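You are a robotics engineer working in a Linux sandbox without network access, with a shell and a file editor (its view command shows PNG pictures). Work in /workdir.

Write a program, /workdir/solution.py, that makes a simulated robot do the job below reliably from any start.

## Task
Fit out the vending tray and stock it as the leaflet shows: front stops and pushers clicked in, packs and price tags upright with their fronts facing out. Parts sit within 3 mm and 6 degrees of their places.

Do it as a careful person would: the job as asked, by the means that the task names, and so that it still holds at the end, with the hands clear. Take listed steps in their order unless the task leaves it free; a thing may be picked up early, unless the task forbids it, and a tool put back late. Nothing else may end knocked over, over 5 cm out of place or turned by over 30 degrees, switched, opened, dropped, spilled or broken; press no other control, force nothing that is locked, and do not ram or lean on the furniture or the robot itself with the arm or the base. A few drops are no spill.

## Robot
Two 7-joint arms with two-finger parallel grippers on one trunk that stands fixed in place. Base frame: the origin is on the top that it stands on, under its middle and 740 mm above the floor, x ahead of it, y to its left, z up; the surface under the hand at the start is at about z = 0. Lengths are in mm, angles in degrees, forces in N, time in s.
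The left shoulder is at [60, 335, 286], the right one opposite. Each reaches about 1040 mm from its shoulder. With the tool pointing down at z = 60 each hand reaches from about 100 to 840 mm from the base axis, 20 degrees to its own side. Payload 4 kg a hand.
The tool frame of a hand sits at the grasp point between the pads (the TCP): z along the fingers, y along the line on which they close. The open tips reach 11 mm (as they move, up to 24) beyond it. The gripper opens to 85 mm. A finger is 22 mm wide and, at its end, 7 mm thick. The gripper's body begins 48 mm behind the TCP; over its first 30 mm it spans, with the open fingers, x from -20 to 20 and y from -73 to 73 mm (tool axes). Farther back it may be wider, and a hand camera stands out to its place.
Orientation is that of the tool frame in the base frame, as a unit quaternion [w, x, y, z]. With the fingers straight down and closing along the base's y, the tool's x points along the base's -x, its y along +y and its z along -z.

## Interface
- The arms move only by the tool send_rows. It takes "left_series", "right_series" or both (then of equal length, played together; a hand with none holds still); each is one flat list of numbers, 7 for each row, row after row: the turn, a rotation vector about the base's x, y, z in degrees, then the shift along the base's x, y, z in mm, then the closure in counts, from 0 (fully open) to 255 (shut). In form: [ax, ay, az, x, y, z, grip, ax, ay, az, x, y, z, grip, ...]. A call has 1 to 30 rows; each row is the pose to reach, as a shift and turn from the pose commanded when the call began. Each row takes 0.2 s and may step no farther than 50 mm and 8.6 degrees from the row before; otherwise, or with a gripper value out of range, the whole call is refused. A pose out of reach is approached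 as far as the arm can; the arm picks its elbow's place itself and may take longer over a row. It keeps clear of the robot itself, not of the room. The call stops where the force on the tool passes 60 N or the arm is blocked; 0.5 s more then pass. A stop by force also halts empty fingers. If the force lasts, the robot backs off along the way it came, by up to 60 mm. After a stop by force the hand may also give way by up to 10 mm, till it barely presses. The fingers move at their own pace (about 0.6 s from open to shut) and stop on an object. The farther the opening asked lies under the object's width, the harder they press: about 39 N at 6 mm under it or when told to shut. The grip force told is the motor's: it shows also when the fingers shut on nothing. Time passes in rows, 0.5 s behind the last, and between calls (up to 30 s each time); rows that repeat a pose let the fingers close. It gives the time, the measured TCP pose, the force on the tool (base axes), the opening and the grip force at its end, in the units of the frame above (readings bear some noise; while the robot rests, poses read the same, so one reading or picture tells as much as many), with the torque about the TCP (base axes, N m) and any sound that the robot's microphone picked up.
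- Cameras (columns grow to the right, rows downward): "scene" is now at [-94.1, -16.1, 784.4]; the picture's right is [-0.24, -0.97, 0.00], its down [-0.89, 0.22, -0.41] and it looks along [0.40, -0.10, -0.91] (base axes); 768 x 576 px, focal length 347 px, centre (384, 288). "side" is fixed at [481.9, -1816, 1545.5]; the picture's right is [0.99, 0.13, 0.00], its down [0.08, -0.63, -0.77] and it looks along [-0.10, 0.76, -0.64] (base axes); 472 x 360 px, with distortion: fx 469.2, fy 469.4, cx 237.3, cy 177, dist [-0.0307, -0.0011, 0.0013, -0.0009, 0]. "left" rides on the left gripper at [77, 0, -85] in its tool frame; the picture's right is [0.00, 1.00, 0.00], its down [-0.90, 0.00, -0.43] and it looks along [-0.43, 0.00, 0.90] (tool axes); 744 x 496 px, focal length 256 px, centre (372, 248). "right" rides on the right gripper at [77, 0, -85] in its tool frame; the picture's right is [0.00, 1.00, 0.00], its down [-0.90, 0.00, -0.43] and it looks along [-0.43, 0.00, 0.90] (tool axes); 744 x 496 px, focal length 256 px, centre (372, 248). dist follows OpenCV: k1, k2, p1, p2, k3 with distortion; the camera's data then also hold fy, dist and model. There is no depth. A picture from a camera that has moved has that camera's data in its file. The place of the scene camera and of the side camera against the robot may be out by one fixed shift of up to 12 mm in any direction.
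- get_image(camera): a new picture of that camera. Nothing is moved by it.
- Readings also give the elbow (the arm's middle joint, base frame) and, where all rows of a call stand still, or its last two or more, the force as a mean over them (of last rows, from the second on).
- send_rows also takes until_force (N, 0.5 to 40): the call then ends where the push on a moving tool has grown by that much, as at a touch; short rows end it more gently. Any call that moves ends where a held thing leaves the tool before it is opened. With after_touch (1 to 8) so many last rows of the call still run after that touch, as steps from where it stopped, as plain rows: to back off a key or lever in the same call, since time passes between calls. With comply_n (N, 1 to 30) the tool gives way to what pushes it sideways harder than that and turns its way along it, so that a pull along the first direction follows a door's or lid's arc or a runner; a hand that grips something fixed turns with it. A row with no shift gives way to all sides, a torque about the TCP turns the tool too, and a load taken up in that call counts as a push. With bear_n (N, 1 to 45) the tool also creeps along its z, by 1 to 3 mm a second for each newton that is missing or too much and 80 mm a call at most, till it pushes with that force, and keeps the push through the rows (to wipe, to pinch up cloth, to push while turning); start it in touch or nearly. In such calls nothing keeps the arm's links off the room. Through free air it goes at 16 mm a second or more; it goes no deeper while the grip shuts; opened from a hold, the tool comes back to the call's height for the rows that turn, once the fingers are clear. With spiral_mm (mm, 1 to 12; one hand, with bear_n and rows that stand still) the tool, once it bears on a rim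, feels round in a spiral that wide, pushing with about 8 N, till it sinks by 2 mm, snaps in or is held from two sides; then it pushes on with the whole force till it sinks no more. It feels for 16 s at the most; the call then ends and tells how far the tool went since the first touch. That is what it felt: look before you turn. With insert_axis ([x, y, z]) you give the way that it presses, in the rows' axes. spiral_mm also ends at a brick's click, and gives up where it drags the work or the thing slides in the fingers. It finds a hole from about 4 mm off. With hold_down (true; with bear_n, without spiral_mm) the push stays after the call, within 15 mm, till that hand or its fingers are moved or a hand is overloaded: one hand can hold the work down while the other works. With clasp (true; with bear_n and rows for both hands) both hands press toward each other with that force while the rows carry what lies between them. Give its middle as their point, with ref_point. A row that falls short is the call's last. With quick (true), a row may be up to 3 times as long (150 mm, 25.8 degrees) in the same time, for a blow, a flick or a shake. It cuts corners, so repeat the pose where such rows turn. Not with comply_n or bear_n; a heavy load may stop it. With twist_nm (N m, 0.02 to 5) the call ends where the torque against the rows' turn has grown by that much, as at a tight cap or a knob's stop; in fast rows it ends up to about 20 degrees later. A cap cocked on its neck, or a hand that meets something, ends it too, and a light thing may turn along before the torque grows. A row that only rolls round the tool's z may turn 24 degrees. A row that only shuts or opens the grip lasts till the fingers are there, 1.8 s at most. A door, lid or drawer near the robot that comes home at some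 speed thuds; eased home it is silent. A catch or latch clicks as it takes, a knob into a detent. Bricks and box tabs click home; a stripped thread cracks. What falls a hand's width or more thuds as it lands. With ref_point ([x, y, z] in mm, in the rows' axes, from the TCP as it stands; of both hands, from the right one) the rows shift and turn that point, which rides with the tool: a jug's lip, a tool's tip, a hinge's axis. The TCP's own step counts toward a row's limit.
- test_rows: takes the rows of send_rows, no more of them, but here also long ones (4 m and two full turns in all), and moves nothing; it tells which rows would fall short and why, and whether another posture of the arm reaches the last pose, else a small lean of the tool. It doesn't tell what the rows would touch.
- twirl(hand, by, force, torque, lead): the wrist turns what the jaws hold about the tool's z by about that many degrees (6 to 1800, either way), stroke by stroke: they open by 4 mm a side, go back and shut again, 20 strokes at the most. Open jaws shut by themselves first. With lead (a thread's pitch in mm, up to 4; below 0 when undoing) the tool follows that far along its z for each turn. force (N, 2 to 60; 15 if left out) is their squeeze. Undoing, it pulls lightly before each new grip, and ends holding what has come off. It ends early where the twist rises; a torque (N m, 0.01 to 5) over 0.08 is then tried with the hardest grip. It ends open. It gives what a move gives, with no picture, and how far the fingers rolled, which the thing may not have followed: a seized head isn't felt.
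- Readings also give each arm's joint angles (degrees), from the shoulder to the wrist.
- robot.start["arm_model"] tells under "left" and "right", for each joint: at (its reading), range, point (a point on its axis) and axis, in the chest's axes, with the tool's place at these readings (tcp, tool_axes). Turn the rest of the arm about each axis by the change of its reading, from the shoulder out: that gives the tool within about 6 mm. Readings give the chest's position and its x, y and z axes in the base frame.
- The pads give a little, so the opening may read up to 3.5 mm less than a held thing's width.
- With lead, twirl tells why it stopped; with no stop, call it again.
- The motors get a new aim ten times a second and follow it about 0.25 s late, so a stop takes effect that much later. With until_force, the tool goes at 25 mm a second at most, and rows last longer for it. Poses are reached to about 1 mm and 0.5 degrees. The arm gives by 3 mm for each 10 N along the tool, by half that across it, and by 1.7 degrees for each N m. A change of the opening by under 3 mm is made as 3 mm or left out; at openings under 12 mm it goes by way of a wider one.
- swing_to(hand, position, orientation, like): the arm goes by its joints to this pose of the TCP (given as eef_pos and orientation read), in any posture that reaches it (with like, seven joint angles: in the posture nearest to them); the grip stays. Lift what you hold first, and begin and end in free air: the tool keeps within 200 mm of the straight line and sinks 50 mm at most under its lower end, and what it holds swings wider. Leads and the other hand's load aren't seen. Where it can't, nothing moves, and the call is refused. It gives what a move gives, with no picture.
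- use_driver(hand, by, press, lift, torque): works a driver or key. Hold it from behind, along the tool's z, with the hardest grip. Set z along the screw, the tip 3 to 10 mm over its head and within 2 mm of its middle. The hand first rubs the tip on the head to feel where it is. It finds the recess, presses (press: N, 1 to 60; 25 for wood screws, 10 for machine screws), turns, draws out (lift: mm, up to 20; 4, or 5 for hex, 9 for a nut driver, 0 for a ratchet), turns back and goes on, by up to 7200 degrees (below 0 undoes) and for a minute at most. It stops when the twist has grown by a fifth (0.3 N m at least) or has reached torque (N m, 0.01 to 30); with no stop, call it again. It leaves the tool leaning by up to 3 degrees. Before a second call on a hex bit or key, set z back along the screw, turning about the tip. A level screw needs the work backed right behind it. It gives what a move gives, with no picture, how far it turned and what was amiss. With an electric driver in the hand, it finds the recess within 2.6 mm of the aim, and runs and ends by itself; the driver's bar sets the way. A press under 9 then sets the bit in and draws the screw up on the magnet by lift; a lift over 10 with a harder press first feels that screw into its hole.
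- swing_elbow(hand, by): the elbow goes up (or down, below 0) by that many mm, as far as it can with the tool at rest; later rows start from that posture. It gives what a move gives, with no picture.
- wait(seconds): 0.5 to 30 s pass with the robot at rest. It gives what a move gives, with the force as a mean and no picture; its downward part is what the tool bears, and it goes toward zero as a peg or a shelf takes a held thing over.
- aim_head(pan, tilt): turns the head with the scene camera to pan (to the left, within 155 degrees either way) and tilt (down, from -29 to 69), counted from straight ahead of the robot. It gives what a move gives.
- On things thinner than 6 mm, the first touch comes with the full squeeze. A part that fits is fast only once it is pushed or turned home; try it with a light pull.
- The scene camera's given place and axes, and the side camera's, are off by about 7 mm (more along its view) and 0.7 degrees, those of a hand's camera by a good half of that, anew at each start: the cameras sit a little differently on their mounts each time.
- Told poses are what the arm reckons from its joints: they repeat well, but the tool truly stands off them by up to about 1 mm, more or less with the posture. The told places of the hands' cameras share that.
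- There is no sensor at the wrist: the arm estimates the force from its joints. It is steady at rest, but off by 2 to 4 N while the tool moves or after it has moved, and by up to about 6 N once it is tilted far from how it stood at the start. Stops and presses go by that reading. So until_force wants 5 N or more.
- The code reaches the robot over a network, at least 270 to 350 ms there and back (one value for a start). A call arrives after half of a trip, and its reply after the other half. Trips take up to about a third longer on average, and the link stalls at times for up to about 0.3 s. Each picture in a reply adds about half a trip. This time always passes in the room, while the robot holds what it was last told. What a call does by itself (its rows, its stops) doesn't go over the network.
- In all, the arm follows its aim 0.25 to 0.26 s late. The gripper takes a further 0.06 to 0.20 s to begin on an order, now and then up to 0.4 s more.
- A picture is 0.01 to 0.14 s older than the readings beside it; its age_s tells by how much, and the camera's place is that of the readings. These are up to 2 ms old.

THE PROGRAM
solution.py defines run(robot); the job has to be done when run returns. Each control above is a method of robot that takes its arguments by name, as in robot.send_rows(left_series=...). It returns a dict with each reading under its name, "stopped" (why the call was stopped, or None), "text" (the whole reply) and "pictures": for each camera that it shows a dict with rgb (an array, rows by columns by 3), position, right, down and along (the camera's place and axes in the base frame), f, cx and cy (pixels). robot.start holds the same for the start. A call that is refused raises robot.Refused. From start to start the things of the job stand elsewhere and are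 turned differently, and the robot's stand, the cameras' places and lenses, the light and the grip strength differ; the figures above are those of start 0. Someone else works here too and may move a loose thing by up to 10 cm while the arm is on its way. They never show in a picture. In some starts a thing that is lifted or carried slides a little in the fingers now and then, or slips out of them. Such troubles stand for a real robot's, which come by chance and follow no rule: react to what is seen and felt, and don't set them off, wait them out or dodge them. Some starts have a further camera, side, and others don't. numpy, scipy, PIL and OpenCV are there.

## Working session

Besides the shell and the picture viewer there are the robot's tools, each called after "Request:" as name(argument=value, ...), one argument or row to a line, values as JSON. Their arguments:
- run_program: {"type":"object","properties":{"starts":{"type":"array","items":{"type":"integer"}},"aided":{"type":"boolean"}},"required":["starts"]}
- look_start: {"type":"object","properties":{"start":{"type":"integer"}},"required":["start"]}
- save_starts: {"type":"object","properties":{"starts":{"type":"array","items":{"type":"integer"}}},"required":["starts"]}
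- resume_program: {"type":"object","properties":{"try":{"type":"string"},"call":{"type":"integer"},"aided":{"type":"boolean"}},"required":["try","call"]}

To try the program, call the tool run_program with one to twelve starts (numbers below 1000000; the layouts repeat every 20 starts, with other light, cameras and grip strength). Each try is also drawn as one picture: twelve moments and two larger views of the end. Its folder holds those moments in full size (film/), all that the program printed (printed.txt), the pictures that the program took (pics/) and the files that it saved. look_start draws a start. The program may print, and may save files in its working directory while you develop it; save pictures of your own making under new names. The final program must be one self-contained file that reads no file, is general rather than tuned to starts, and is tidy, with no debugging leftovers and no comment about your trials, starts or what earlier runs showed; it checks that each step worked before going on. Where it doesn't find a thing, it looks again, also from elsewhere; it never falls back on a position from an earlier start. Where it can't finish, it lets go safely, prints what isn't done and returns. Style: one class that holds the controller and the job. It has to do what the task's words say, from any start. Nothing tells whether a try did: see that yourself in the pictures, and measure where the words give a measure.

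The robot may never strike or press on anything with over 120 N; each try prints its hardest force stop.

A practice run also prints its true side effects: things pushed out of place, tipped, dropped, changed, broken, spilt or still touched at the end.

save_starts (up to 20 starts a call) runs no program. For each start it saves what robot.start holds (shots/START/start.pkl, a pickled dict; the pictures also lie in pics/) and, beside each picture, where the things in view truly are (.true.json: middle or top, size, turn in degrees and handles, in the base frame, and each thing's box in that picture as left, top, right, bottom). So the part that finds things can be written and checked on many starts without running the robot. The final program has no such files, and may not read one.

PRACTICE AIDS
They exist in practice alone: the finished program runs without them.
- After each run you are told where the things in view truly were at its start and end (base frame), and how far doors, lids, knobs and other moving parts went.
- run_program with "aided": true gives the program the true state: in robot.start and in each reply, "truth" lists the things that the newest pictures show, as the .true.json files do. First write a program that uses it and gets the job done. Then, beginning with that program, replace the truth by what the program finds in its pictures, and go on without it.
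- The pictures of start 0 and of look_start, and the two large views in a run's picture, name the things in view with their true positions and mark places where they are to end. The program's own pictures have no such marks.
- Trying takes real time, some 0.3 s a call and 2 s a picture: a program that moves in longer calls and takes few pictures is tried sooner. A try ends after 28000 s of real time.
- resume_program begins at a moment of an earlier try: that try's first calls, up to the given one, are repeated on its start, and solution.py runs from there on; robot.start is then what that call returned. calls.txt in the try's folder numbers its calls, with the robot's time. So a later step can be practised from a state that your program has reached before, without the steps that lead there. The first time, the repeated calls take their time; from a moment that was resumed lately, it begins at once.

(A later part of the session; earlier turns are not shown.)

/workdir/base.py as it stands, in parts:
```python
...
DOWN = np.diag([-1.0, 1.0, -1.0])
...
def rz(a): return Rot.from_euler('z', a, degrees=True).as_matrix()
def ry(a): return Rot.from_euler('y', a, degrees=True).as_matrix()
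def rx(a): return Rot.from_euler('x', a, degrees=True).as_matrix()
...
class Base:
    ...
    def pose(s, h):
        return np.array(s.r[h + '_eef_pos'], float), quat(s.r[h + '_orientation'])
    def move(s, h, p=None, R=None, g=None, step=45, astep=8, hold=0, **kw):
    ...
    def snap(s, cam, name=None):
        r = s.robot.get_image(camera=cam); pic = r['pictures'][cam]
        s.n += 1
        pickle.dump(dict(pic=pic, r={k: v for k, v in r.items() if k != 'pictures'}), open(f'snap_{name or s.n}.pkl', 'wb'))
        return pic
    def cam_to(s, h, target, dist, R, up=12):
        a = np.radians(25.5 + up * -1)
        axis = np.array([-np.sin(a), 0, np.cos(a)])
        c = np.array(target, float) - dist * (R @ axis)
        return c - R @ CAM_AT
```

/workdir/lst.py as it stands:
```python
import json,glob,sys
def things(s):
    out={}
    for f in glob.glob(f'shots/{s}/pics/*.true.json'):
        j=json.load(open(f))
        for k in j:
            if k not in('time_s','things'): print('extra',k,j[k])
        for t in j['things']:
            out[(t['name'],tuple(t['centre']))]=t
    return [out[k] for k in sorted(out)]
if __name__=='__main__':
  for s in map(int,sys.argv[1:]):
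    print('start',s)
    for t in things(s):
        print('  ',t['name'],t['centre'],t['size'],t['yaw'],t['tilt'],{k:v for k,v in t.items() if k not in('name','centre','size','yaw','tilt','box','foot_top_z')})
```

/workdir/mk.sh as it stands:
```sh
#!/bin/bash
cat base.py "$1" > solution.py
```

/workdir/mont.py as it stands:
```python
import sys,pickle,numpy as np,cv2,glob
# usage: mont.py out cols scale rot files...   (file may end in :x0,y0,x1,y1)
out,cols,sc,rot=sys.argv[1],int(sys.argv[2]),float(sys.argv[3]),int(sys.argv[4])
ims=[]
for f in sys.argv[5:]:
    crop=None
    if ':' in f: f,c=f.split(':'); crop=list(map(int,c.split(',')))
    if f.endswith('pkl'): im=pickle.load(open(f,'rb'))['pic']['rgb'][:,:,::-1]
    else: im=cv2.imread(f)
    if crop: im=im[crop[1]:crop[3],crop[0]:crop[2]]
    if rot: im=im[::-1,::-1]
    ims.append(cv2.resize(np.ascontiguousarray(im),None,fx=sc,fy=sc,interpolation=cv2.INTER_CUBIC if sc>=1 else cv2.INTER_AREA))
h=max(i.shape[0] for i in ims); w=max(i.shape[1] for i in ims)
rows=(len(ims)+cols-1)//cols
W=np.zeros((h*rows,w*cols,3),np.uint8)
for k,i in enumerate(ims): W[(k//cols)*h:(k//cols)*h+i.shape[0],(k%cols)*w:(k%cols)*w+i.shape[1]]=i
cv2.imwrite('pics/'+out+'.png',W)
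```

Request:
run_program(
  starts=[0],
)

```text
start 0: the program ran to its end; ended at 160 s after 98 calls; force stops 0; side effects: none; picture: runs/003_start0/film.png
truly, at the start (base frame, mm): lane divider middle [342.0, 252.0, 2.0], turned 88.0 degrees; lane divider middle [348.0, 177.0, 24.0], turned -90.0 degrees; lane divider middle [348.0, 143.0, 24.0], turned -90.0 degrees; lane divider middle [360.0, 73.0, 6.0], turned 128.0 degrees; price tag middle [413.0, -175.0, 20.0], turned -90.0 degrees; small battery pack middle [164.0, -353.0, 37.0], turned -111.0 degrees; small battery pack middle [138.0, -277.0, 37.0], turned -56.0 degrees; price tag middle [413.0, -25.0, 20.0], turned -90.0 degrees; wall charger pack middle [435.0, -387.0, 53.0], turned -58.0 degrees; price tag middle [413.0, -100.0, 20.0], turned -90.0 degrees; data cable pack middle [424.0, -280.0, 37.0], turned -96.0 degrees; data cable pack middle [310.0, -362.0, 37.0], turned -131.0 degrees; front stop middle [162.0, 125.0, 3.0], turned 72.0 degrees; lane pusher middle [278.0, 308.0, 25.0], turned -86.0 degrees; front stop middle [207.0, 211.0, 15.0], turned -65.0 degrees; lane pusher middle [395.0, 295.0, 25.0], turned -119.0 degrees
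truly, at the end (base frame, mm): lane divider middle [342.0, 252.0, 2.0], turned 88.0 degrees; lane divider middle [348.0, 177.0, 24.0], turned -90.0 degrees; lane divider middle [348.0, 143.0, 24.0], turned -90.0 degrees; lane divider middle [360.0, 73.0, 6.0], turned 128.0 degrees; price tag middle [413.0, -175.0, 20.0], turned -90.0 degrees; small battery pack middle [164.0, -353.0, 37.0], turned -111.0 degrees; small battery pack middle [138.0, -277.0, 37.0], turned -56.0 degrees; price tag middle [413.0, -25.0, 20.0], turned -90.0 degrees; wall charger pack middle [435.0, -387.0, 53.0], turned -58.0 degrees; price tag middle [413.0, -100.0, 20.0], turned -90.0 degrees; data cable pack middle [424.0, -280.0, 37.0], turned -96.0 degrees; data cable pack middle [310.0, -362.0, 37.0], turned -131.0 degrees; front stop middle [162.0, 125.0, 3.0], turned 72.0 degrees; lane pusher middle [278.0, 308.0, 25.0], turned -86.0 degrees; front stop middle [207.0, 211.0, 15.0], turned -65.0 degrees; lane pusher middle [395.0, 295.0, 25.0], turned -119.0 degrees
22 100.        ] [195.3  89.4 136.5]
off left 43.545548285404045 [174.23444641 103.80931722  75.        ] [195.   89.5 110.5]
off left 44.6977160049466 [290.23444641 286.80931722 100.        ] [311.9 271.8 136.1]
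off left 44.11231509244147 [290.23444641 286.80931722  80.50082839] [311.6 272.9 116.5]
off left 44.51279115917993 [302.46889281 308.         100.        ] [324.  293.6 136.2]
off left 44.091377799906724 [302.46889281 308.          80.50082839] [324.  293.4 116.1]
off left 43.71233956997485 [278.         332.46889281 100.        ] [299.2 318.8 135.7]
off left 44.168660288361664 [278.         332.46889281  80.50082839] [298.9 317.7 116.5]
off left 44.01033672198494 [253.90284465 312.24897865 100.        ] [275.6 297.9 135.5]
off left 44.46290056053047 [253.90284465 312.24897865  80.50082839] [275.7 297.9 116.5]
off left 44.02204731088113 [348.         177.46474519 100.        ] [369.7 162.6 135.3]
off left 44.166803522552904 [348.         177.46474519  84.23427217] [369.3 163.2 120.2]
off left 44.12915074068971 [365.46474519 160.         100.        ] [386.5 145.3 135.9]
off left 44.16236505169215 [365.46474519 160.          84.23427217] [387.  145.6 120. ]
off left 40.39040958316269 [348.         142.53525481 100.        ] [372.5 132.8 130.6]
off left 40.96637347095415 [348.         142.53525481  84.23427217] [372.7 133.7 115.7]
off left 78.8745302897653 [342.         234.53525481 100.        ] [368.8 163.3 120.7]
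off left 78.53414728089592 [342.         234.53525481  84.23427217] [369.3 163.8 104.7]
off left 79.3727642365983 [342.         269.46474519 100.        ] [369.2 197.8 120.6]
off left 78.98124194918967 [342.         269.46474519  84.23427217] [369.1 198.1 104.5]
off left 78.61751244569915 [360.          90.46474519 100.        ] [387.8  19.9 120.7]
off left 78.2869000239937 [360.          90.46474519  84.23427217] [386.8  19.9 105. ]
off left 78.47627841339698 [360.          55.53525481 100.        ] [386.8 -15.2 120.9]
off left 77.78334798354216 [360.          55.53525481  84.23427217] [386.8 -14.5 104.9]
off left 78.40446112416375 [ 200.         -124.46889281  100.        ] [ 226.6 -195.2  120.9]
off left 78.26777522339172 [ 200.         -124.46889281   75.        ] [ 227.7 -194.8   95.3]
off left 78.00323412795846 [ 224.46889281 -100.          100.        ] [ 251.4 -170.1  121.1]
off left 78.55636956182774 [ 224.46889281 -100.           75.        ] [ 251.7 -170.6   96.1]
off left 78.9888599740495 [300. 300. 250.] [327.6 228.8 270.2]
```

```bash
cd /workdir; R=runs/003_start0; head -12 $R/printed.txt; head -40 $R/calls.txt | tr '\n' ';'; python3 mont.py a 4 1.5 1 $(for i in stopU_-90 stopU_-20 stopU_25 stopU_90 stopU_170 stopT_170 stopT_90 stopT_0 stopT_-60 push_-60 push_0 push_90 ; do echo $R/snap_$i.pkl:250,100,500,320; done)
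python3 - <<'E'
import pickle,glob,os
for n in "over stopU_-90 stopU_-20 stopU_25 stopU_90 stopU_170 stopT_170 stopT_90 stopT_0 stopT_-60 push_-60 push_0 push_90 push_170 rack_90 rack_0 rack_-90 divA_-90".split():
    r=pickle.load(open(f'/workdir/runs/003_start0/snap_{n}.pkl','rb'))['r']
    print(n,r['left_eef_pos'],r['left_orientation'],r['left_joint angles'],r['left_elbow'])
E
```

```text
off left 9.362861850686615 [207.         186.53110719  75.        ] [208.4 185.5  84.2]
off left 9.360935725189522 [229.99323801 202.63114577 100.        ] [231.3 201.5 109.2]
off left 8.702462515607978 [229.99323801 202.63114577  75.        ] [230.9 201.   83.5]
off left 9.490195346404029 [229.17634809 221.34100095 100.        ] [230.4 219.9 109.3]
off left 16.12755324314354 [229.17634809 221.34100095  75.        ] [231.6 219.2  90.8]
off left 22.123420413890955 [207.         235.46889281 100.        ] [225.4 223.2 100.6]
off left 30.217871167071156 [207.         235.46889281  75.        ] [227.3 222.3  93.1]
off left 30.533257114132322 [182.90284465 215.24897865 100.        ] [203.3 202.2 118.6]
off left 44.00989703046553 [182.90284465 215.24897865  75.        ] [204.3 200.7 110.6]
off left 44.06387248933231 [137.90284465 129.24897865 100.        ] [158.7 114.9 136.1]
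off left 43.40996552531224 [137.90284465 129.24897865  75.        ] [158.8 115.3 110.4]
off left 43.5309796329605 [162.         149.46889281 100.        ] [183.2 135.6 135.4]
1 2.9 s send_rows;2 4.5 s send_rows;3 4.9 s get_image;4 8.8 s send_rows;5 10.4 s send_rows;6 10.8 s get_image;7 13.7 s send_rows;8 14.7 s send_rows;9 15.1 s get_image;10 17.4 s send_rows;11 19.6 s send_rows;12 20.0 s get_image;13 21.8 s send_rows;14 22.9 s send_rows;15 23.3 s get_image;16 26.6 s send_rows;17 28.6 s send_rows;18 29.0 s get_image;19 30.7 s send_rows;20 31.7 s send_rows;21 32.1 s get_image;22 35.4 s send_rows;23 36.4 s send_rows;24 36.8 s get_image;25 40.5 s send_rows;26 41.5 s send_rows;27 41.9 s get_image;28 44.7 s send_rows;29 45.7 s send_rows;30 46.1 s get_image;31 48.9 s send_rows;32 50.8 s send_rows;33 51.2 s get_image;34 53.8 s send_rows;35 54.9 s send_rows;36 55.3 s get_image;37 58.7 s send_rows;38 59.8 s send_rows;39 60.2 s get_image;40 63.5 s send_rows;Traceback (most recent call last):
  File "<stdin>", line 4, in <module>
KeyError: 'left_eef_pos'
```

View /workdir/pics/a.png

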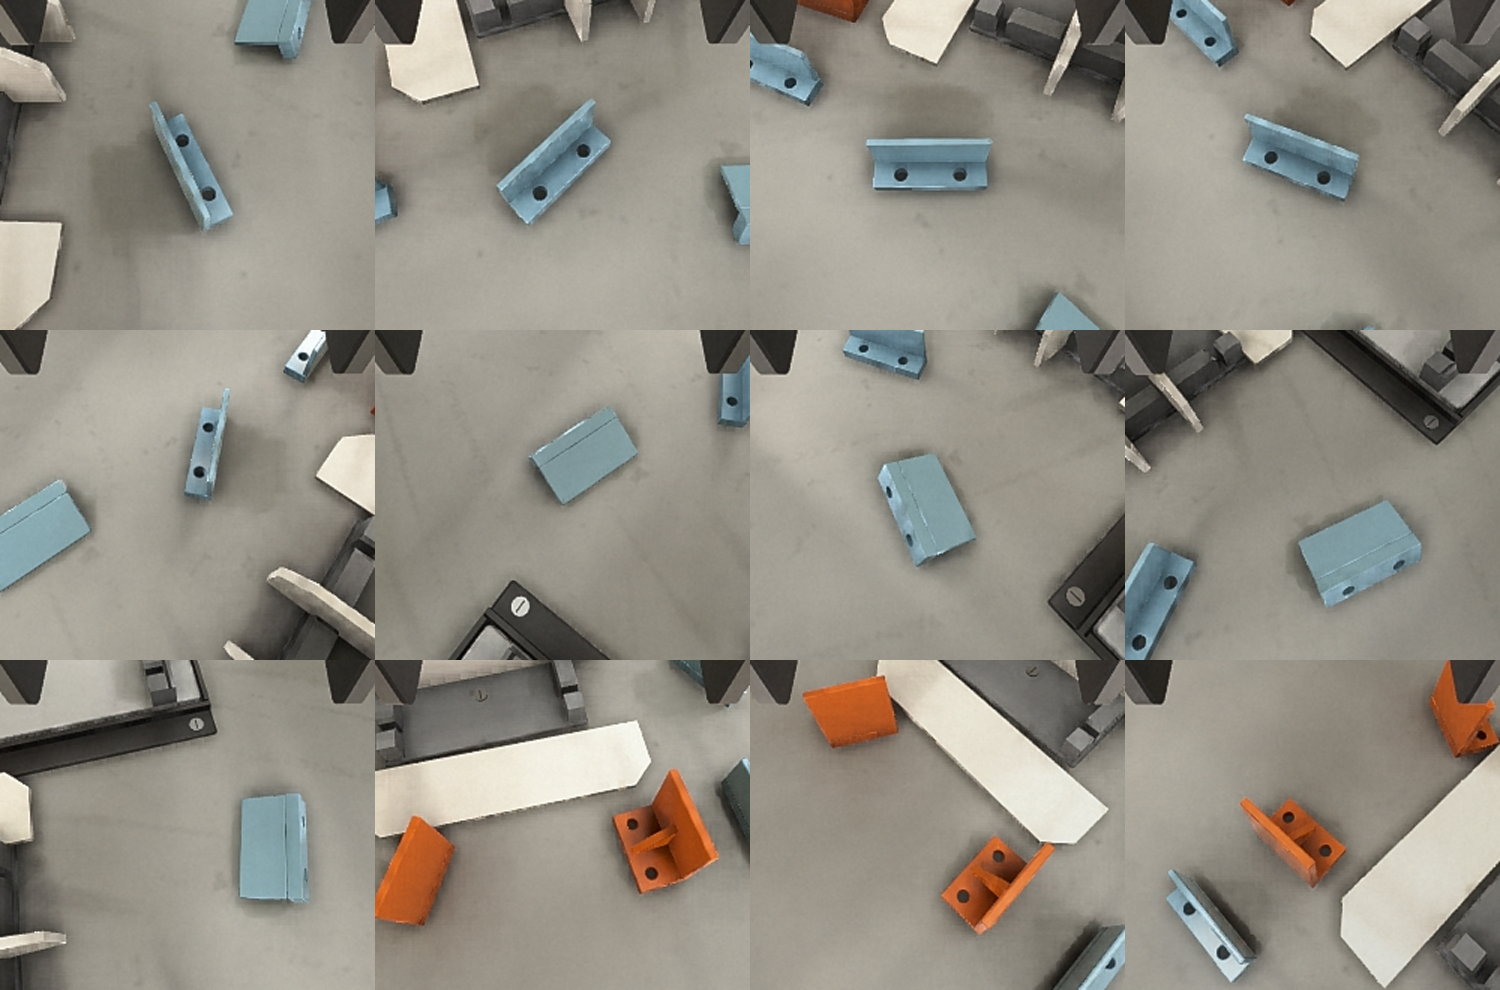

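```bash
cd /workdir; R=runs/003_start0; python3 mont.py a 2 1.3 1 $(for i in rack_90 rack_0 rack_-90 divA_90 divB_90 tray_0 ; do echo $R/snap_$i.pkl:90,120,660,400; done); python3 mont.py b 2 2.6 1  $(for i in 0 1 2 3 4 5 ; do echo $R/snap_leaf$i.pkl:230,120,520,270; done)
```

```text
(no output)
```

View /workdir/pics/a.png

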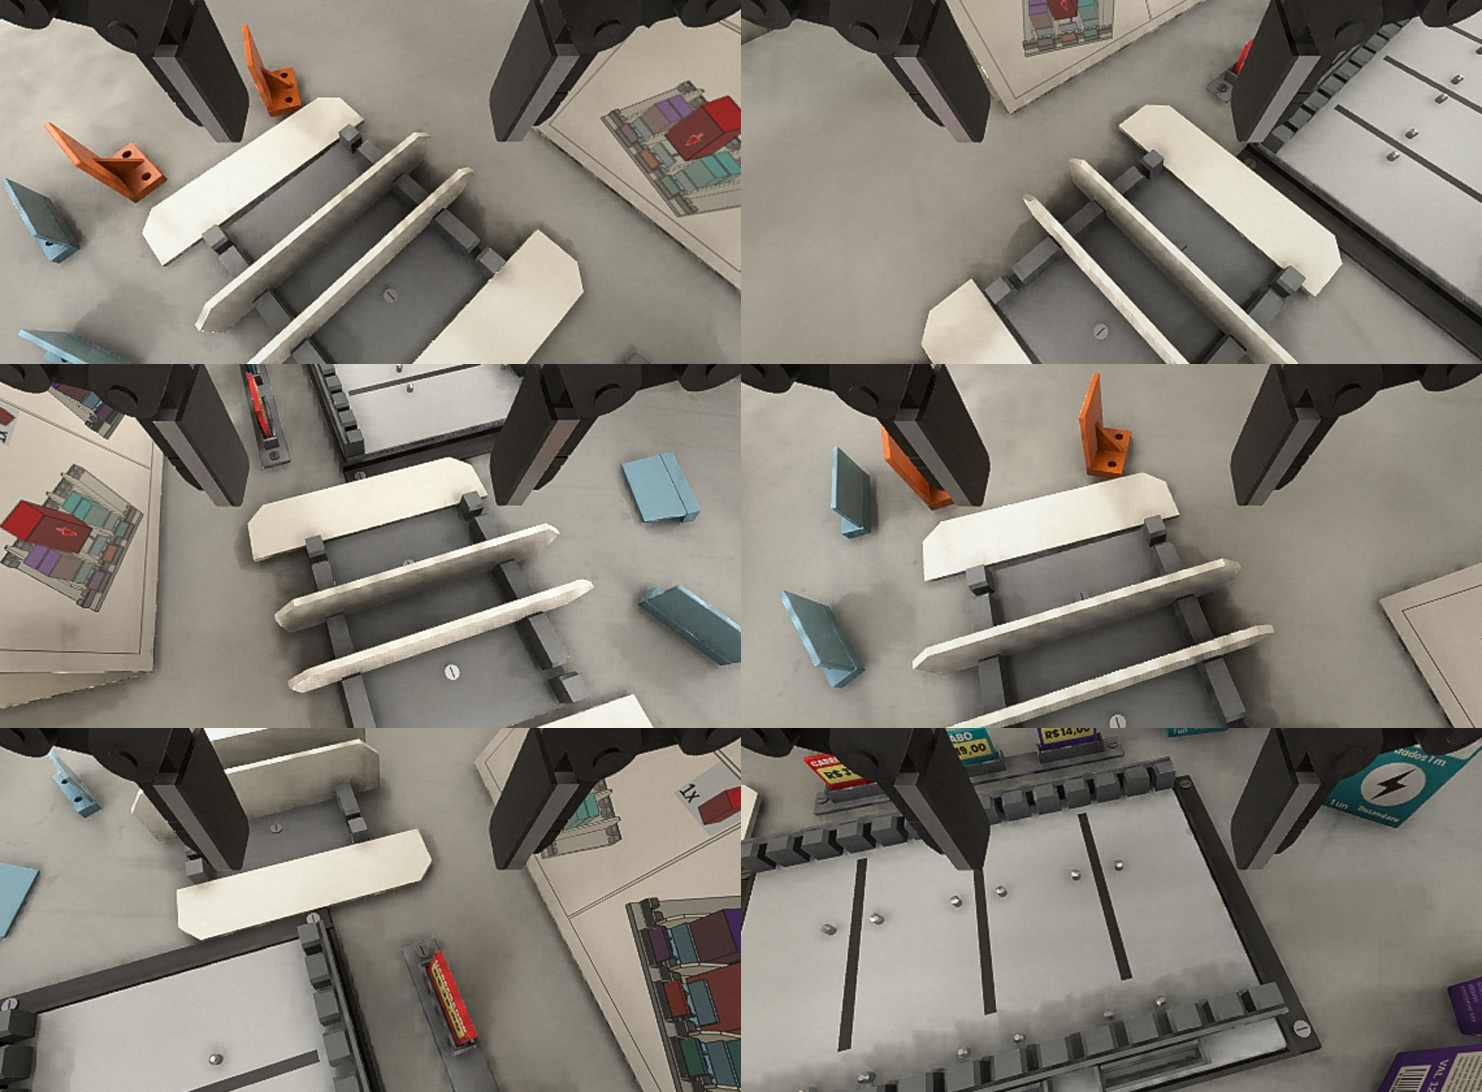

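View /workdir/pics/b.png

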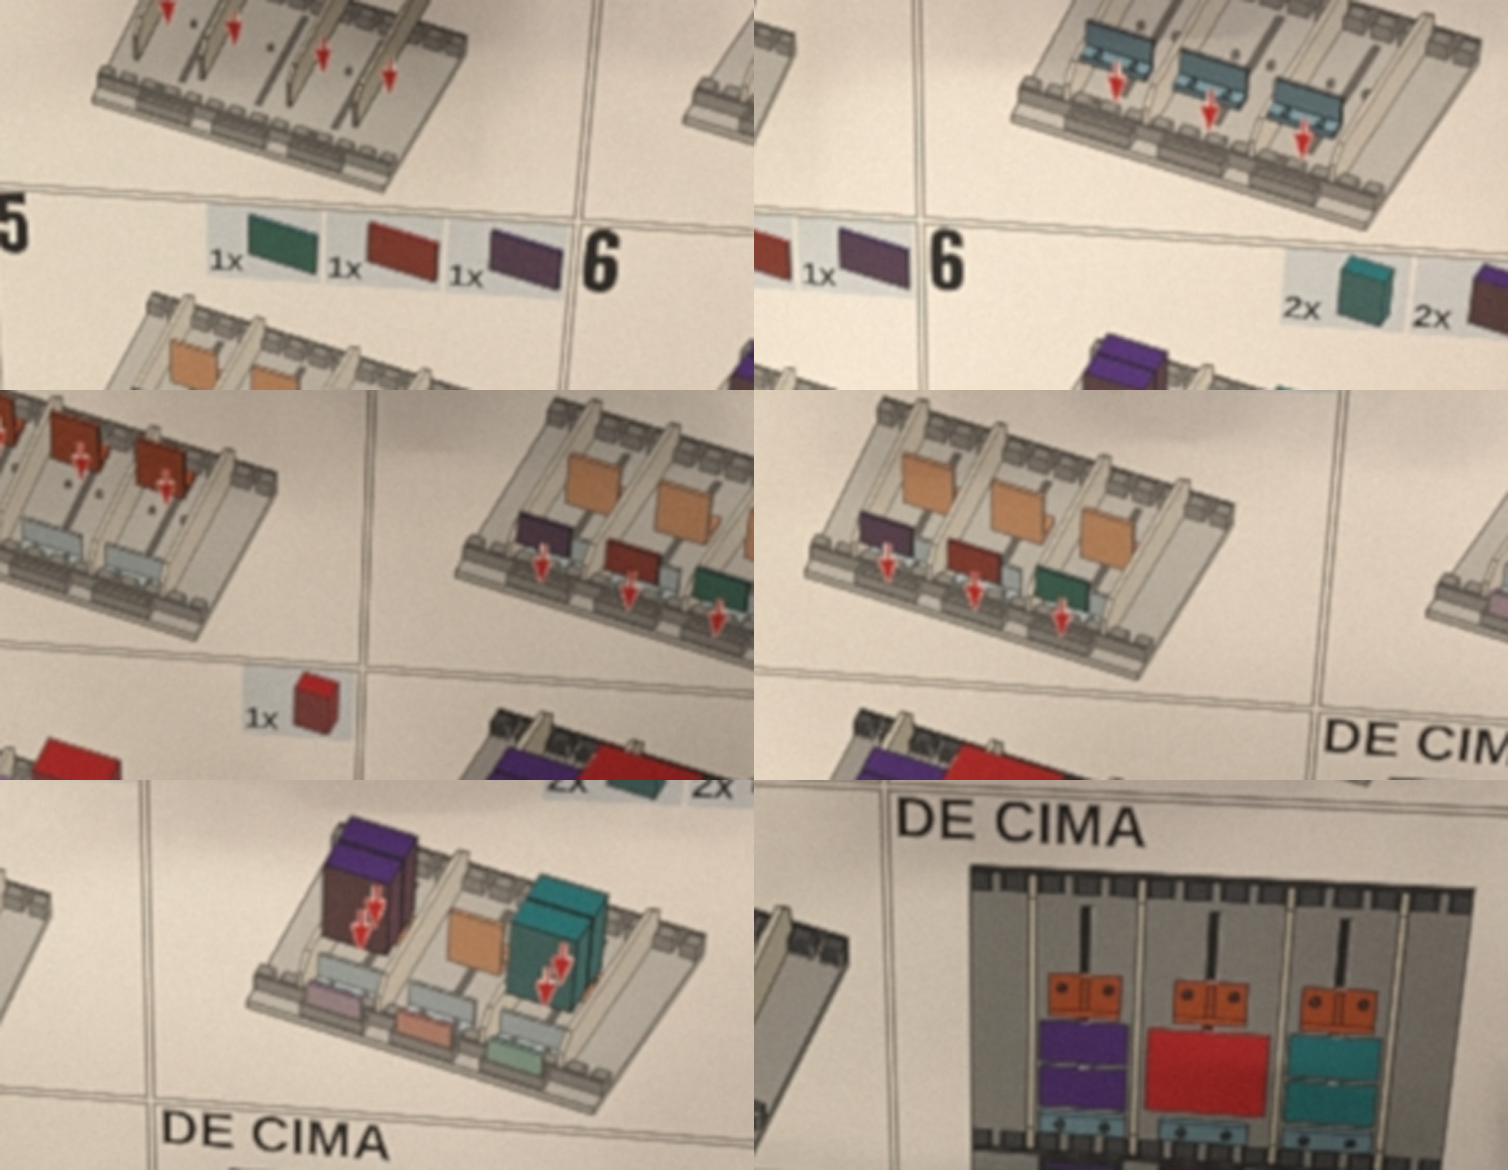

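```bash
cd /workdir
python3 - <<'E'
import pickle,numpy as np
for s in range(20):
    d=pickle.load(open(f'shots/{s}/start.pkl','rb'))
    m=d['arm_model']
    print(s,d['chest position'],d['left_eef_pos'],d['right_eef_pos'],m['left']['point'][0],m['right']['point'][0],[round(p['f'],1) for p in d['pictures'].values()],d['head pan, tilt'],d['pictures']['scene']['position'],d['left_joint angles'][6],d['right_joint angles'][6])
E
python3 -c "import cv2,scipy,numpy,sys;print(cv2.__version__,scipy.__version__,numpy.__version__,sys.version)"; python3 -c "import mujoco" ; python3 -c "import matplotlib; print('mpl')"
```

```text
0 [0.1, 0.1, 285.9] [427.9, 166.1, 319.6] [438.7, -137.1, 280.8] [60.0, 330.0, -128.3] [60.0, -330.0, -128.3] [347.1, 256.1, 256.1, 469.2] [-13.8, 65.9] [-94.1 -16.1 784.4] 147.0 139.8
1 [-0.0, -0.2, 285.7] [447.7, 308.1, 261.1] [369.0, -72.5, 324.1] [60.0, 330.0, -128.3] [60.0, -330.0, -128.3] [365.8, 256.1, 256.1] [-3.4, 63.4] [-88.5  -4.3 787.5] 165.1 137.6
2 [0.0, 0.0, 285.8] [449.2, 97.7, 245.0] [464.5, -281.7, 339.0] [60.0, 330.0, -128.3] [60.0, -330.0, -128.3] [390.3, 256.1, 256.1] [-15.2, 55.3] [-79.6 -21.7 798.4] 138.0 142.7
3 [0.1, 0.1, 285.9] [538.0, 77.4, 305.5] [487.9, -316.8, 270.5] [60.0, 330.0, -128.3] [60.0, -330.0, -128.3] [340.2, 256.1, 256.1] [-15.3, 68.1] [-98.  -17.  781.9] 140.5 149.1
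4 [-0.3, 0.1, 285.8] [454.6, 298.4, 282.0] [374.9, -19.6, 284.1] [60.0, 330.0, -128.3] [60.0, -330.0, -128.3] [370.0, 256.1, 256.1] [-4.7, 63.4] [-88.6  -5.9 787.5] 149.3 134.5
5 [0.1, -0.1, 285.9] [507.9, 195.4, 274.0] [429.7, -162.0, 303.4] [60.0, 330.0, -128.3] [60.0, -330.0, -128.3] [370.1, 256.1, 256.1, 469.2] [-8.6, 58.0] [-81.4 -12.  794.6] 142.3 141.8
6 [0.1, 0.1, 285.7] [463.3, 284.2, 304.7] [436.0, -147.0, 328.5] [60.0, 330.0, -128.3] [60.0, -330.0, -128.3] [382.2, 256.1, 256.1] [-3.1, 68.8] [-96.8  -3.3 781.2] 149.3 142.5
7 [-0.1, -0.0, 285.8] [448.1, 106.4, 277.9] [465.0, -281.5, 315.0] [60.0, 330.0, -128.3] [60.0, -330.0, -128.3] [346.9, 256.1, 256.1, 469.2] [-8.4, 61.5] [-86.3 -10.8 789.9] 138.9 138.8
8 [0.0, 0.1, 285.8] [470.5, 498.0, 335.8] [376.3, 4.6, 259.8] [60.0, 330.0, -128.3] [60.0, -330.0, -128.3] [316.7, 256.1, 256.1, 469.2] [2.3, 62.3] [-86.7   2.9 788.8] -145.3 133.3
9 [-0.1, 0.0, 285.8] [460.6, 288.7, 256.4] [433.8, -152.7, 263.7] [60.0, 330.0, -128.3] [60.0, -330.0, -128.3] [323.1, 256.1, 256.1, 469.2] [-10.9, 64.6] [-91.5 -13.2 786. ] 139.9 141.7
10 [-0.2, -0.1, 285.8] [419.9, 187.5, 305.4] [500.3, -212.6, 266.5] [60.0, 330.0, -128.3] [60.0, -330.0, -128.3] [322.4, 256.1, 256.1, 469.2] [-6.8, 64.7] [-90.8  -8.2 785.9] 150.6 140.5
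11 [0.0, 0.1, 285.8] [461.5, 287.6, 287.7] [438.3, -138.6, 322.9] [60.0, 330.0, -128.3] [60.0, -330.0, -128.3] [355.3, 256.1, 256.1, 469.2] [-0.7, 61.6] [-85.6  -1.  789.8] 145.7 140.3
12 [-0.1, -0.0, 285.9] [489.8, 235.5, 297.2] [449.0, -99.8, 319.1] [60.0, 330.0, -128.3] [60.0, -330.0, -128.3] [331.8, 256.1, 256.1] [-10.1, 68.8] [-97.8 -11.  781.2] 137.9 140.3
13 [-0.1, -0.0, 285.6] [430.5, 162.0, 329.7] [440.8, -131.5, 324.4] [60.0, 330.0, -128.3] [60.0, -330.0, -128.3] [319.3, 256.1, 256.1] [-4.5, 64.2] [-89.9  -5.6 786.5] 148.2 139.3
14 [0.1, 0.1, 285.7] [411.7, 204.8, 341.1] [433.0, -154.3, 295.2] [60.0, 330.0, -128.3] [60.0, -330.0, -128.3] [297.3, 256.1, 256.1] [-3.8, 65.7] [-92.   -4.5 784.7] 130.7 141.8
15 [-0.1, -0.0, 285.8] [432.1, 159.2, 252.7] [478.7, -257.3, 311.2] [60.0, 330.0, -128.3] [60.0, -330.0, -128.3] [302.5, 256.1, 256.1, 469.2] [-21.3, 54.8] [-81.7 -30.6 799.3] 141.0 138.2
16 [-0.0, 0.1, 286.0] [392.5, 446.4, 295.1] [375.7, 16.5, 282.7] [60.0, 330.0, -128.3] [60.0, -330.0, -128.3] [291.5, 256.1, 256.1, 469.2] [10.1, 63.5] [-89.5  12.5 787.4] -148.3 132.5
17 [-0.2, -0.1, 286.1] [469.5, 273.7, 253.3] [440.1, -133.5, 303.4] [60.0, 330.0, -128.3] [60.0, -330.0, -128.3] [310.6, 256.1, 256.1] [-4.1, 63.1] [-88.2  -5.1 787.9] 140.1 140.9
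18 [0.2, 0.2, 285.7] [456.4, 294.9, 242.9] [449.2, -97.3, 314.5] [60.0, 330.0, -128.3] [60.0, -330.0, -128.3] [333.9, 256.1, 256.1] [-0.7, 64.7] [-90.4  -0.8 785.9] 137.0 143.2
19 [-0.0, -0.0, 286.0] [490.9, 233.0, 253.7] [433.8, -152.3, 257.0] [60.0, 330.0, -128.3] [60.0, -330.0, -128.3] [296.8, 256.1, 256.1, 469.2] [-2.3, 63.3] [-88.2  -3.  787.6] 145.1 141.2
4.12.0 1.16.1 2.3.5 3.13.15 (main, Aug  5 2026, 12:25:43) [GCC 15.3.0]Traceback (most recent call last):
  File "<string>", line 1, in <module>
    import matplotlib; print('mpl')
    ^^^^^^^^^^^^^^^^^
ModuleNotFoundError: No module named 'matplotlib'
```

```bash
cd /workdir; cat >> base.py <<'E'
    def swing(s, h, p, R, like=None):
        q = Rot.from_matrix(R).as_quat()
        kw = {} if like is None else dict(like=[float(x) for x in like])
        s.r = s.robot.swing_to(hand=h, position=[float(x) for x in p], orientation=[float(q[3]), float(q[0]), float(q[1]), float(q[2])], **kw)
        s.p[h], s.R[h] = np.array(p, float), R
        if s.r['stopped']: print('swing stopped', s.r['stopped']); s.p[h], s.R[h] = s.pose(h)
        return s.r
E
sed -i "s/pickle.dump(dict(pic=pic, r={k: v for k, v in r.items() if k != 'pictures'})/pickle.dump(dict(pic=pic, r={k: v for k, v in s.r.items() if k != 'pictures'})/" base.py
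cat > e3.py <<'E'
def run(robot):
    s = Base(robot)
    print(robot.get_image(camera='left').keys())
    def view(h, name, c, yaw, tilt, dist, up=8):
        R = rz(yaw) @ ry(-tilt) @ DOWN
        p = s.cam_to(h, c, dist, R, up=up)
        try:
            s.swing(h, p + [0,0,max(0,170-p[2])], R)
        except robot.Refused as e:
            print(name, 'refused', e); return
        s.move(h, p, R, hold=2)
        s.snap(h, name)
        print(name, np.round(p), s.r[h+'_joint angles'], s.r[h+'_elbow'], s.r['clock'])
        s.move(h, p + [0,0,max(0,170-p[2])])
    s.move('left', [330, 400, 320])
    c=np.array([350,0,10.])
    for i,(dx,dy,yaw,tilt,d) in enumerate([(0,0,0,-15,260),(0,0,180,-15,260),(0,0,90,-15,260),(0,0,-90,-15,260),
            (-85,0,0,-15,150),(-85,70,0,-15,130),(-85,-70,0,-15,130),(-85,0,0,20,150),(-85,0,180,0,140),(-85,0,90,0,140),(-85,70,90,20,150),
            (80,0,0,-15,150),(80,0,0,10,150),(80,40,90,0,150),(0,0,0,0,130),(0,0,90,20,150),(-85,100,45,20,150),(113,0,0,0,140),(113,0,90,0,150)]):
        view('right', f't{i}', c+[dx,dy,0], yaw, tilt, d)
    print(s.r['text'])
    r=robot.test_rows(right_series=[0,0,0,500,0,0,0, 0,0,0,900,0,0,0]); print(r)
    s.swing('right',[400,-60,250],rx(60)@DOWN)
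    for i,(yaw,g) in enumerate([(0,0),(0,255),(0,128),(90,128),(-90,128)]):
        if i==0: s.swing('left',[400,230,190],rx(-70)@rz(90)@DOWN)
        s.move('right',[400,0,200],rz(yaw)@DOWN,g=g,hold=5)
        s.snap('left',f'g{i}'); s.snap('right',f'gr{i}'); s.snap('scene',f'gs{i}')
        print(s.r['right_finger_gap'])
    for g in range(0,256,17):
        s.move('right',g=g,hold=3); print(g,s.r['right_finger_gap'],s.r['right_finger_force'],end='; ')
E
./mk.sh e3.py
```

```text
(no output)
```

Request:
run_program(
  starts=[4],
)

```text
start 4: the program ran to its end; ended at 267 s after 117 calls; force stops 0; side effects: none; picture: runs/004_start4/film.png
truly, at the start (base frame, mm): lane divider middle [357.0, 346.0, 20.0], turned -95.0 degrees; lane divider middle [342.0, 277.0, 24.0], turned -90.0 degrees; lane divider middle [348.0, 243.0, 24.0], turned -90.0 degrees; lane divider middle [348.0, 209.0, 24.0], turned -90.0 degrees; price tag middle [413.0, -75.0, 20.0], turned -90.0 degrees; small battery pack middle [162.0, -224.0, 37.0], turned -94.0 degrees; small battery pack middle [237.0, -289.0, 37.0], turned -79.0 degrees; price tag middle [413.0, 75.0, 20.0], turned -90.0 degrees; wall charger pack middle [332.0, -396.0, 53.0], turned -78.0 degrees; price tag middle [413.0, 0.0, 20.0], turned -90.0 degrees; data cable pack middle [404.0, -190.0, 37.0], turned -77.0 degrees; data cable pack middle [411.0, -273.0, 37.0], turned -126.0 degrees; front stop middle [208.0, 211.0, 3.0], turned -87.0 degrees; lane pusher middle [296.0, 432.0, 25.0], turned -103.0 degrees; front stop middle [177.0, 332.0, 3.0], turned -121.0 degrees; lane pusher middle [512.0, 299.0, 25.0], turned -105.0 degrees
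truly, at the end (base frame, mm): lane divider middle [357.0, 346.0, 20.0], turned -95.0 degrees; lane divider middle [342.0, 277.0, 24.0], turned -90.0 degrees; lane divider middle [348.0, 243.0, 24.0], turned -90.0 degrees; lane divider middle [348.0, 209.0, 24.0], turned -90.0 degrees; price tag middle [413.0, -75.0, 20.0], turned -90.0 degrees; small battery pack middle [162.0, -224.0, 37.0], turned -94.0 degrees; small battery pack middle [237.0, -289.0, 37.0], turned -79.0 degrees; price tag middle [413.0, 75.0, 20.0], turned -90.0 degrees; wall charger pack middle [332.0, -396.0, 53.0], turned -78.0 degrees; price tag middle [413.0, 0.0, 20.0], turned -90.0 degrees; data cable pack middle [404.0, -190.0, 37.0], turned -77.0 degrees; data cable pack middle [411.0, -273.0, 37.0], turned -126.0 degrees; front stop middle [208.0, 211.0, 3.0], turned -87.0 degrees; lane pusher middle [296.0, 432.0, 25.0], turned -103.0 degrees; front stop middle [177.0, 332.0, 3.0], turned -121.0 degrees; lane pusher middle [512.0, 299.0, 25.0], turned -105.0 degrees
63.5
t8 [230.   0.  59.] [87.3, 34.9, 34.6, 120.8, -34.9, 34.5, -27.9] [78.1, -87.1, 629.0] 74.3
t9 [265.  35.  59.] [95.7, 45.6, 54.1, 112.4, -50.0, 49.2, -103.8] [38.1, -27.2, 577.0] 82.6
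t10 [265.  80.  75.] [86.4, 37.3, 43.5, 121.6, -75.7, 38.0, -76.7] [82.9, -72.2, 618.0] 88.2
t11 [476.   0.  58.] [24.2, 55.2, -19.1, 71.1, 7.2, 67.7, 139.3] [375.8, -193.9, 527.9] 104.8
t12 [451.   0.  73.] [33.8, 40.5, -16.2, 98.9, 29.1, 38.5, 111.8] [288.9, -183.1, 607.0] 111.0
t13 [430.  72.  68.] [67.9, 50.4, 37.4, 84.2, -33.7, 57.1, -112.1] [189.1, -30.2, 550.9] 127.4
t14 [388.   0.  49.] [34.3, 41.8, -16.4, 101.4, 17.2, 39.3, 119.7] [294.1, -177.0, 601.0] 144.2
t15 [350.  10.  75.] [63.0, 35.1, 33.8, 120.6, -68.7, 37.6, -66.6] [177.0, -114.9, 628.0] 159.4
t16 [272. 107.  75.] [107.6, 45.3, 58.2, 118.1, -70.9, 32.0, -138.6] [-24.0, -39.0, 578.2] 167.3
t17 [498.   0.  59.] [38.3, 47.2, 2.5, 83.1, -2.4, 49.8, 145.0] [305.9, -143.2, 571.0] 186.9
t18 [463.  32.  68.] [62.6, 49.8, 37.4, 85.6, -34.1, 56.4, -105.4] [215.2, -46.0, 555.0] 204.3
clock: 206.2
left_eef_pos: [330.0, 400.3, 319.9]
left_orientation: [0.001, 0.0, 1.0, 0.0]
left_wrist_force: [-0.4, -0.4, -0.3]
left_wrist_torque: [0.09, -0.21, -0.03]
left_finger_gap: 85.3
left_finger_force: 0.0
left_joint angles: [-94.8, 24.2, -106.3, 106.2, 23.4, 81.7, 163.4]
left_elbow: [32.9, 495.0, 672.0]
right_eef_pos: [463.2, 31.6, 170.5]
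right_orientation: [-0.001, 0.709, -0.705, -0.002]
right_wrist_force: [-0.3, 0.3, -1.6]
right_wrist_torque: [-0.08, -0.04, -0.15]
right_finger_gap: 85.3
right_finger_force: 0.1
right_joint angles: [64.0, 42.1, 41.0, 79.1, -28.3, 69.1, -110.0]
right_elbow: [190.9, -76.7, 594.9]
right joints allow a turn about the tool's z of: [80.0, -350.0]
chest position: [-0.3, 0.1, 285.8]
chest axes: [[1.0, 0.0, 0.0], [0.0, 1.0, 0.0], [0.0, 0.0, 1.0]]
head pan, tilt: [-4.7, 63.4]
{'stopped': None, 'text': 'right hand would fall short: row 1, 2 (row 1: joint 4 at its end (1 is at the shoulder); short by 291.0 mm and 0.0 degrees; no clear posture reaches the last pose from here)', 'right hand would fall short': 'row 1, 2 (row 1: joint 4 at its end (1 is at the shoulder); short by 291.0 mm and 0.0 degrees; no clear posture reaches the last pose from here)', 'pictures': {}}
85.3
0.0
42.4
42.4
42.4
0 85.3 0.1; 17 79.3 0.0; 34 74.1 0.2; 51 68.1 0.1; 68 61.9 0.0; 85 57.2 0.0; 102 51.2 0.0; 119 45.2 0.1; 136 40.0 0.2; 153 34.1 0.0; 170 28.1 0.0; 187 23.1 0.1; 204 17.2 0.1; 221 11.2 0.1; 238 6.5 0.1; 255 0.0 30.0;
```

```bash
cd /workdir; R=runs/004_start4; head -9 $R/printed.txt | cut -c1-200; python3 mont.py a 2 1.3 1 $(for i in 4 7 8 9 12 13 ; do echo $R/snap_t$i.pkl:90,130,660,400; done); python3 mont.py b 3 1.2 0  $(for i in 0 1 2 3 4 ; do echo $R/snap_g$i.pkl:160,30,580,420; done) $R/snap_gr1.pkl:160,100,580,490
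```

```text
dict_keys(['stopped', 'text', 'taken', 'pictures'])
t0 [391.   0. 168.] [27.0, 38.9, -20.2, 81.9, 2.4, 71.9, 135.0] [297.0, -216.0, 614.0] 5.4
t1 [309.   0. 168.] [96.9, 23.7, 45.9, 114.8, -7.5, 39.6, -49.1] [47.0, -157.1, 668.9] 18.5
t2 [350.  41. 168.] [88.6, 49.5, 61.5, 81.8, -30.1, 81.0, -116.9] [77.0, -7.1, 555.1] 25.8
t3 [350. -41. 168.] [22.0, 19.4, -17.0, 115.5, -10.9, 37.2, 60.5] [190.1, -284.0, 682.8] 38.5
t4 [311.   0.  58.] [18.4, 49.6, -43.0, 100.3, 24.9, 52.1, 110.1] [363.1, -237.3, 562.0] 45.4
t5 [312.  70.  38.] [30.6, 53.2, -34.1, 89.8, 18.1, 53.1, 113.0] [350.9, -164.9, 541.0] 50.9
t6 [312. -70.  38.] [14.8, 45.5, -34.5, 110.3, 20.1, 43.3, 120.8] [349.1, -259.9, 584.1] 56.5
t7 [275.   0.  75.] [64.4, 30.6, -9.3, 124.0, 53.1, 30.0, 60.1] [157.0, -139.9, 648.2] 63.5
```

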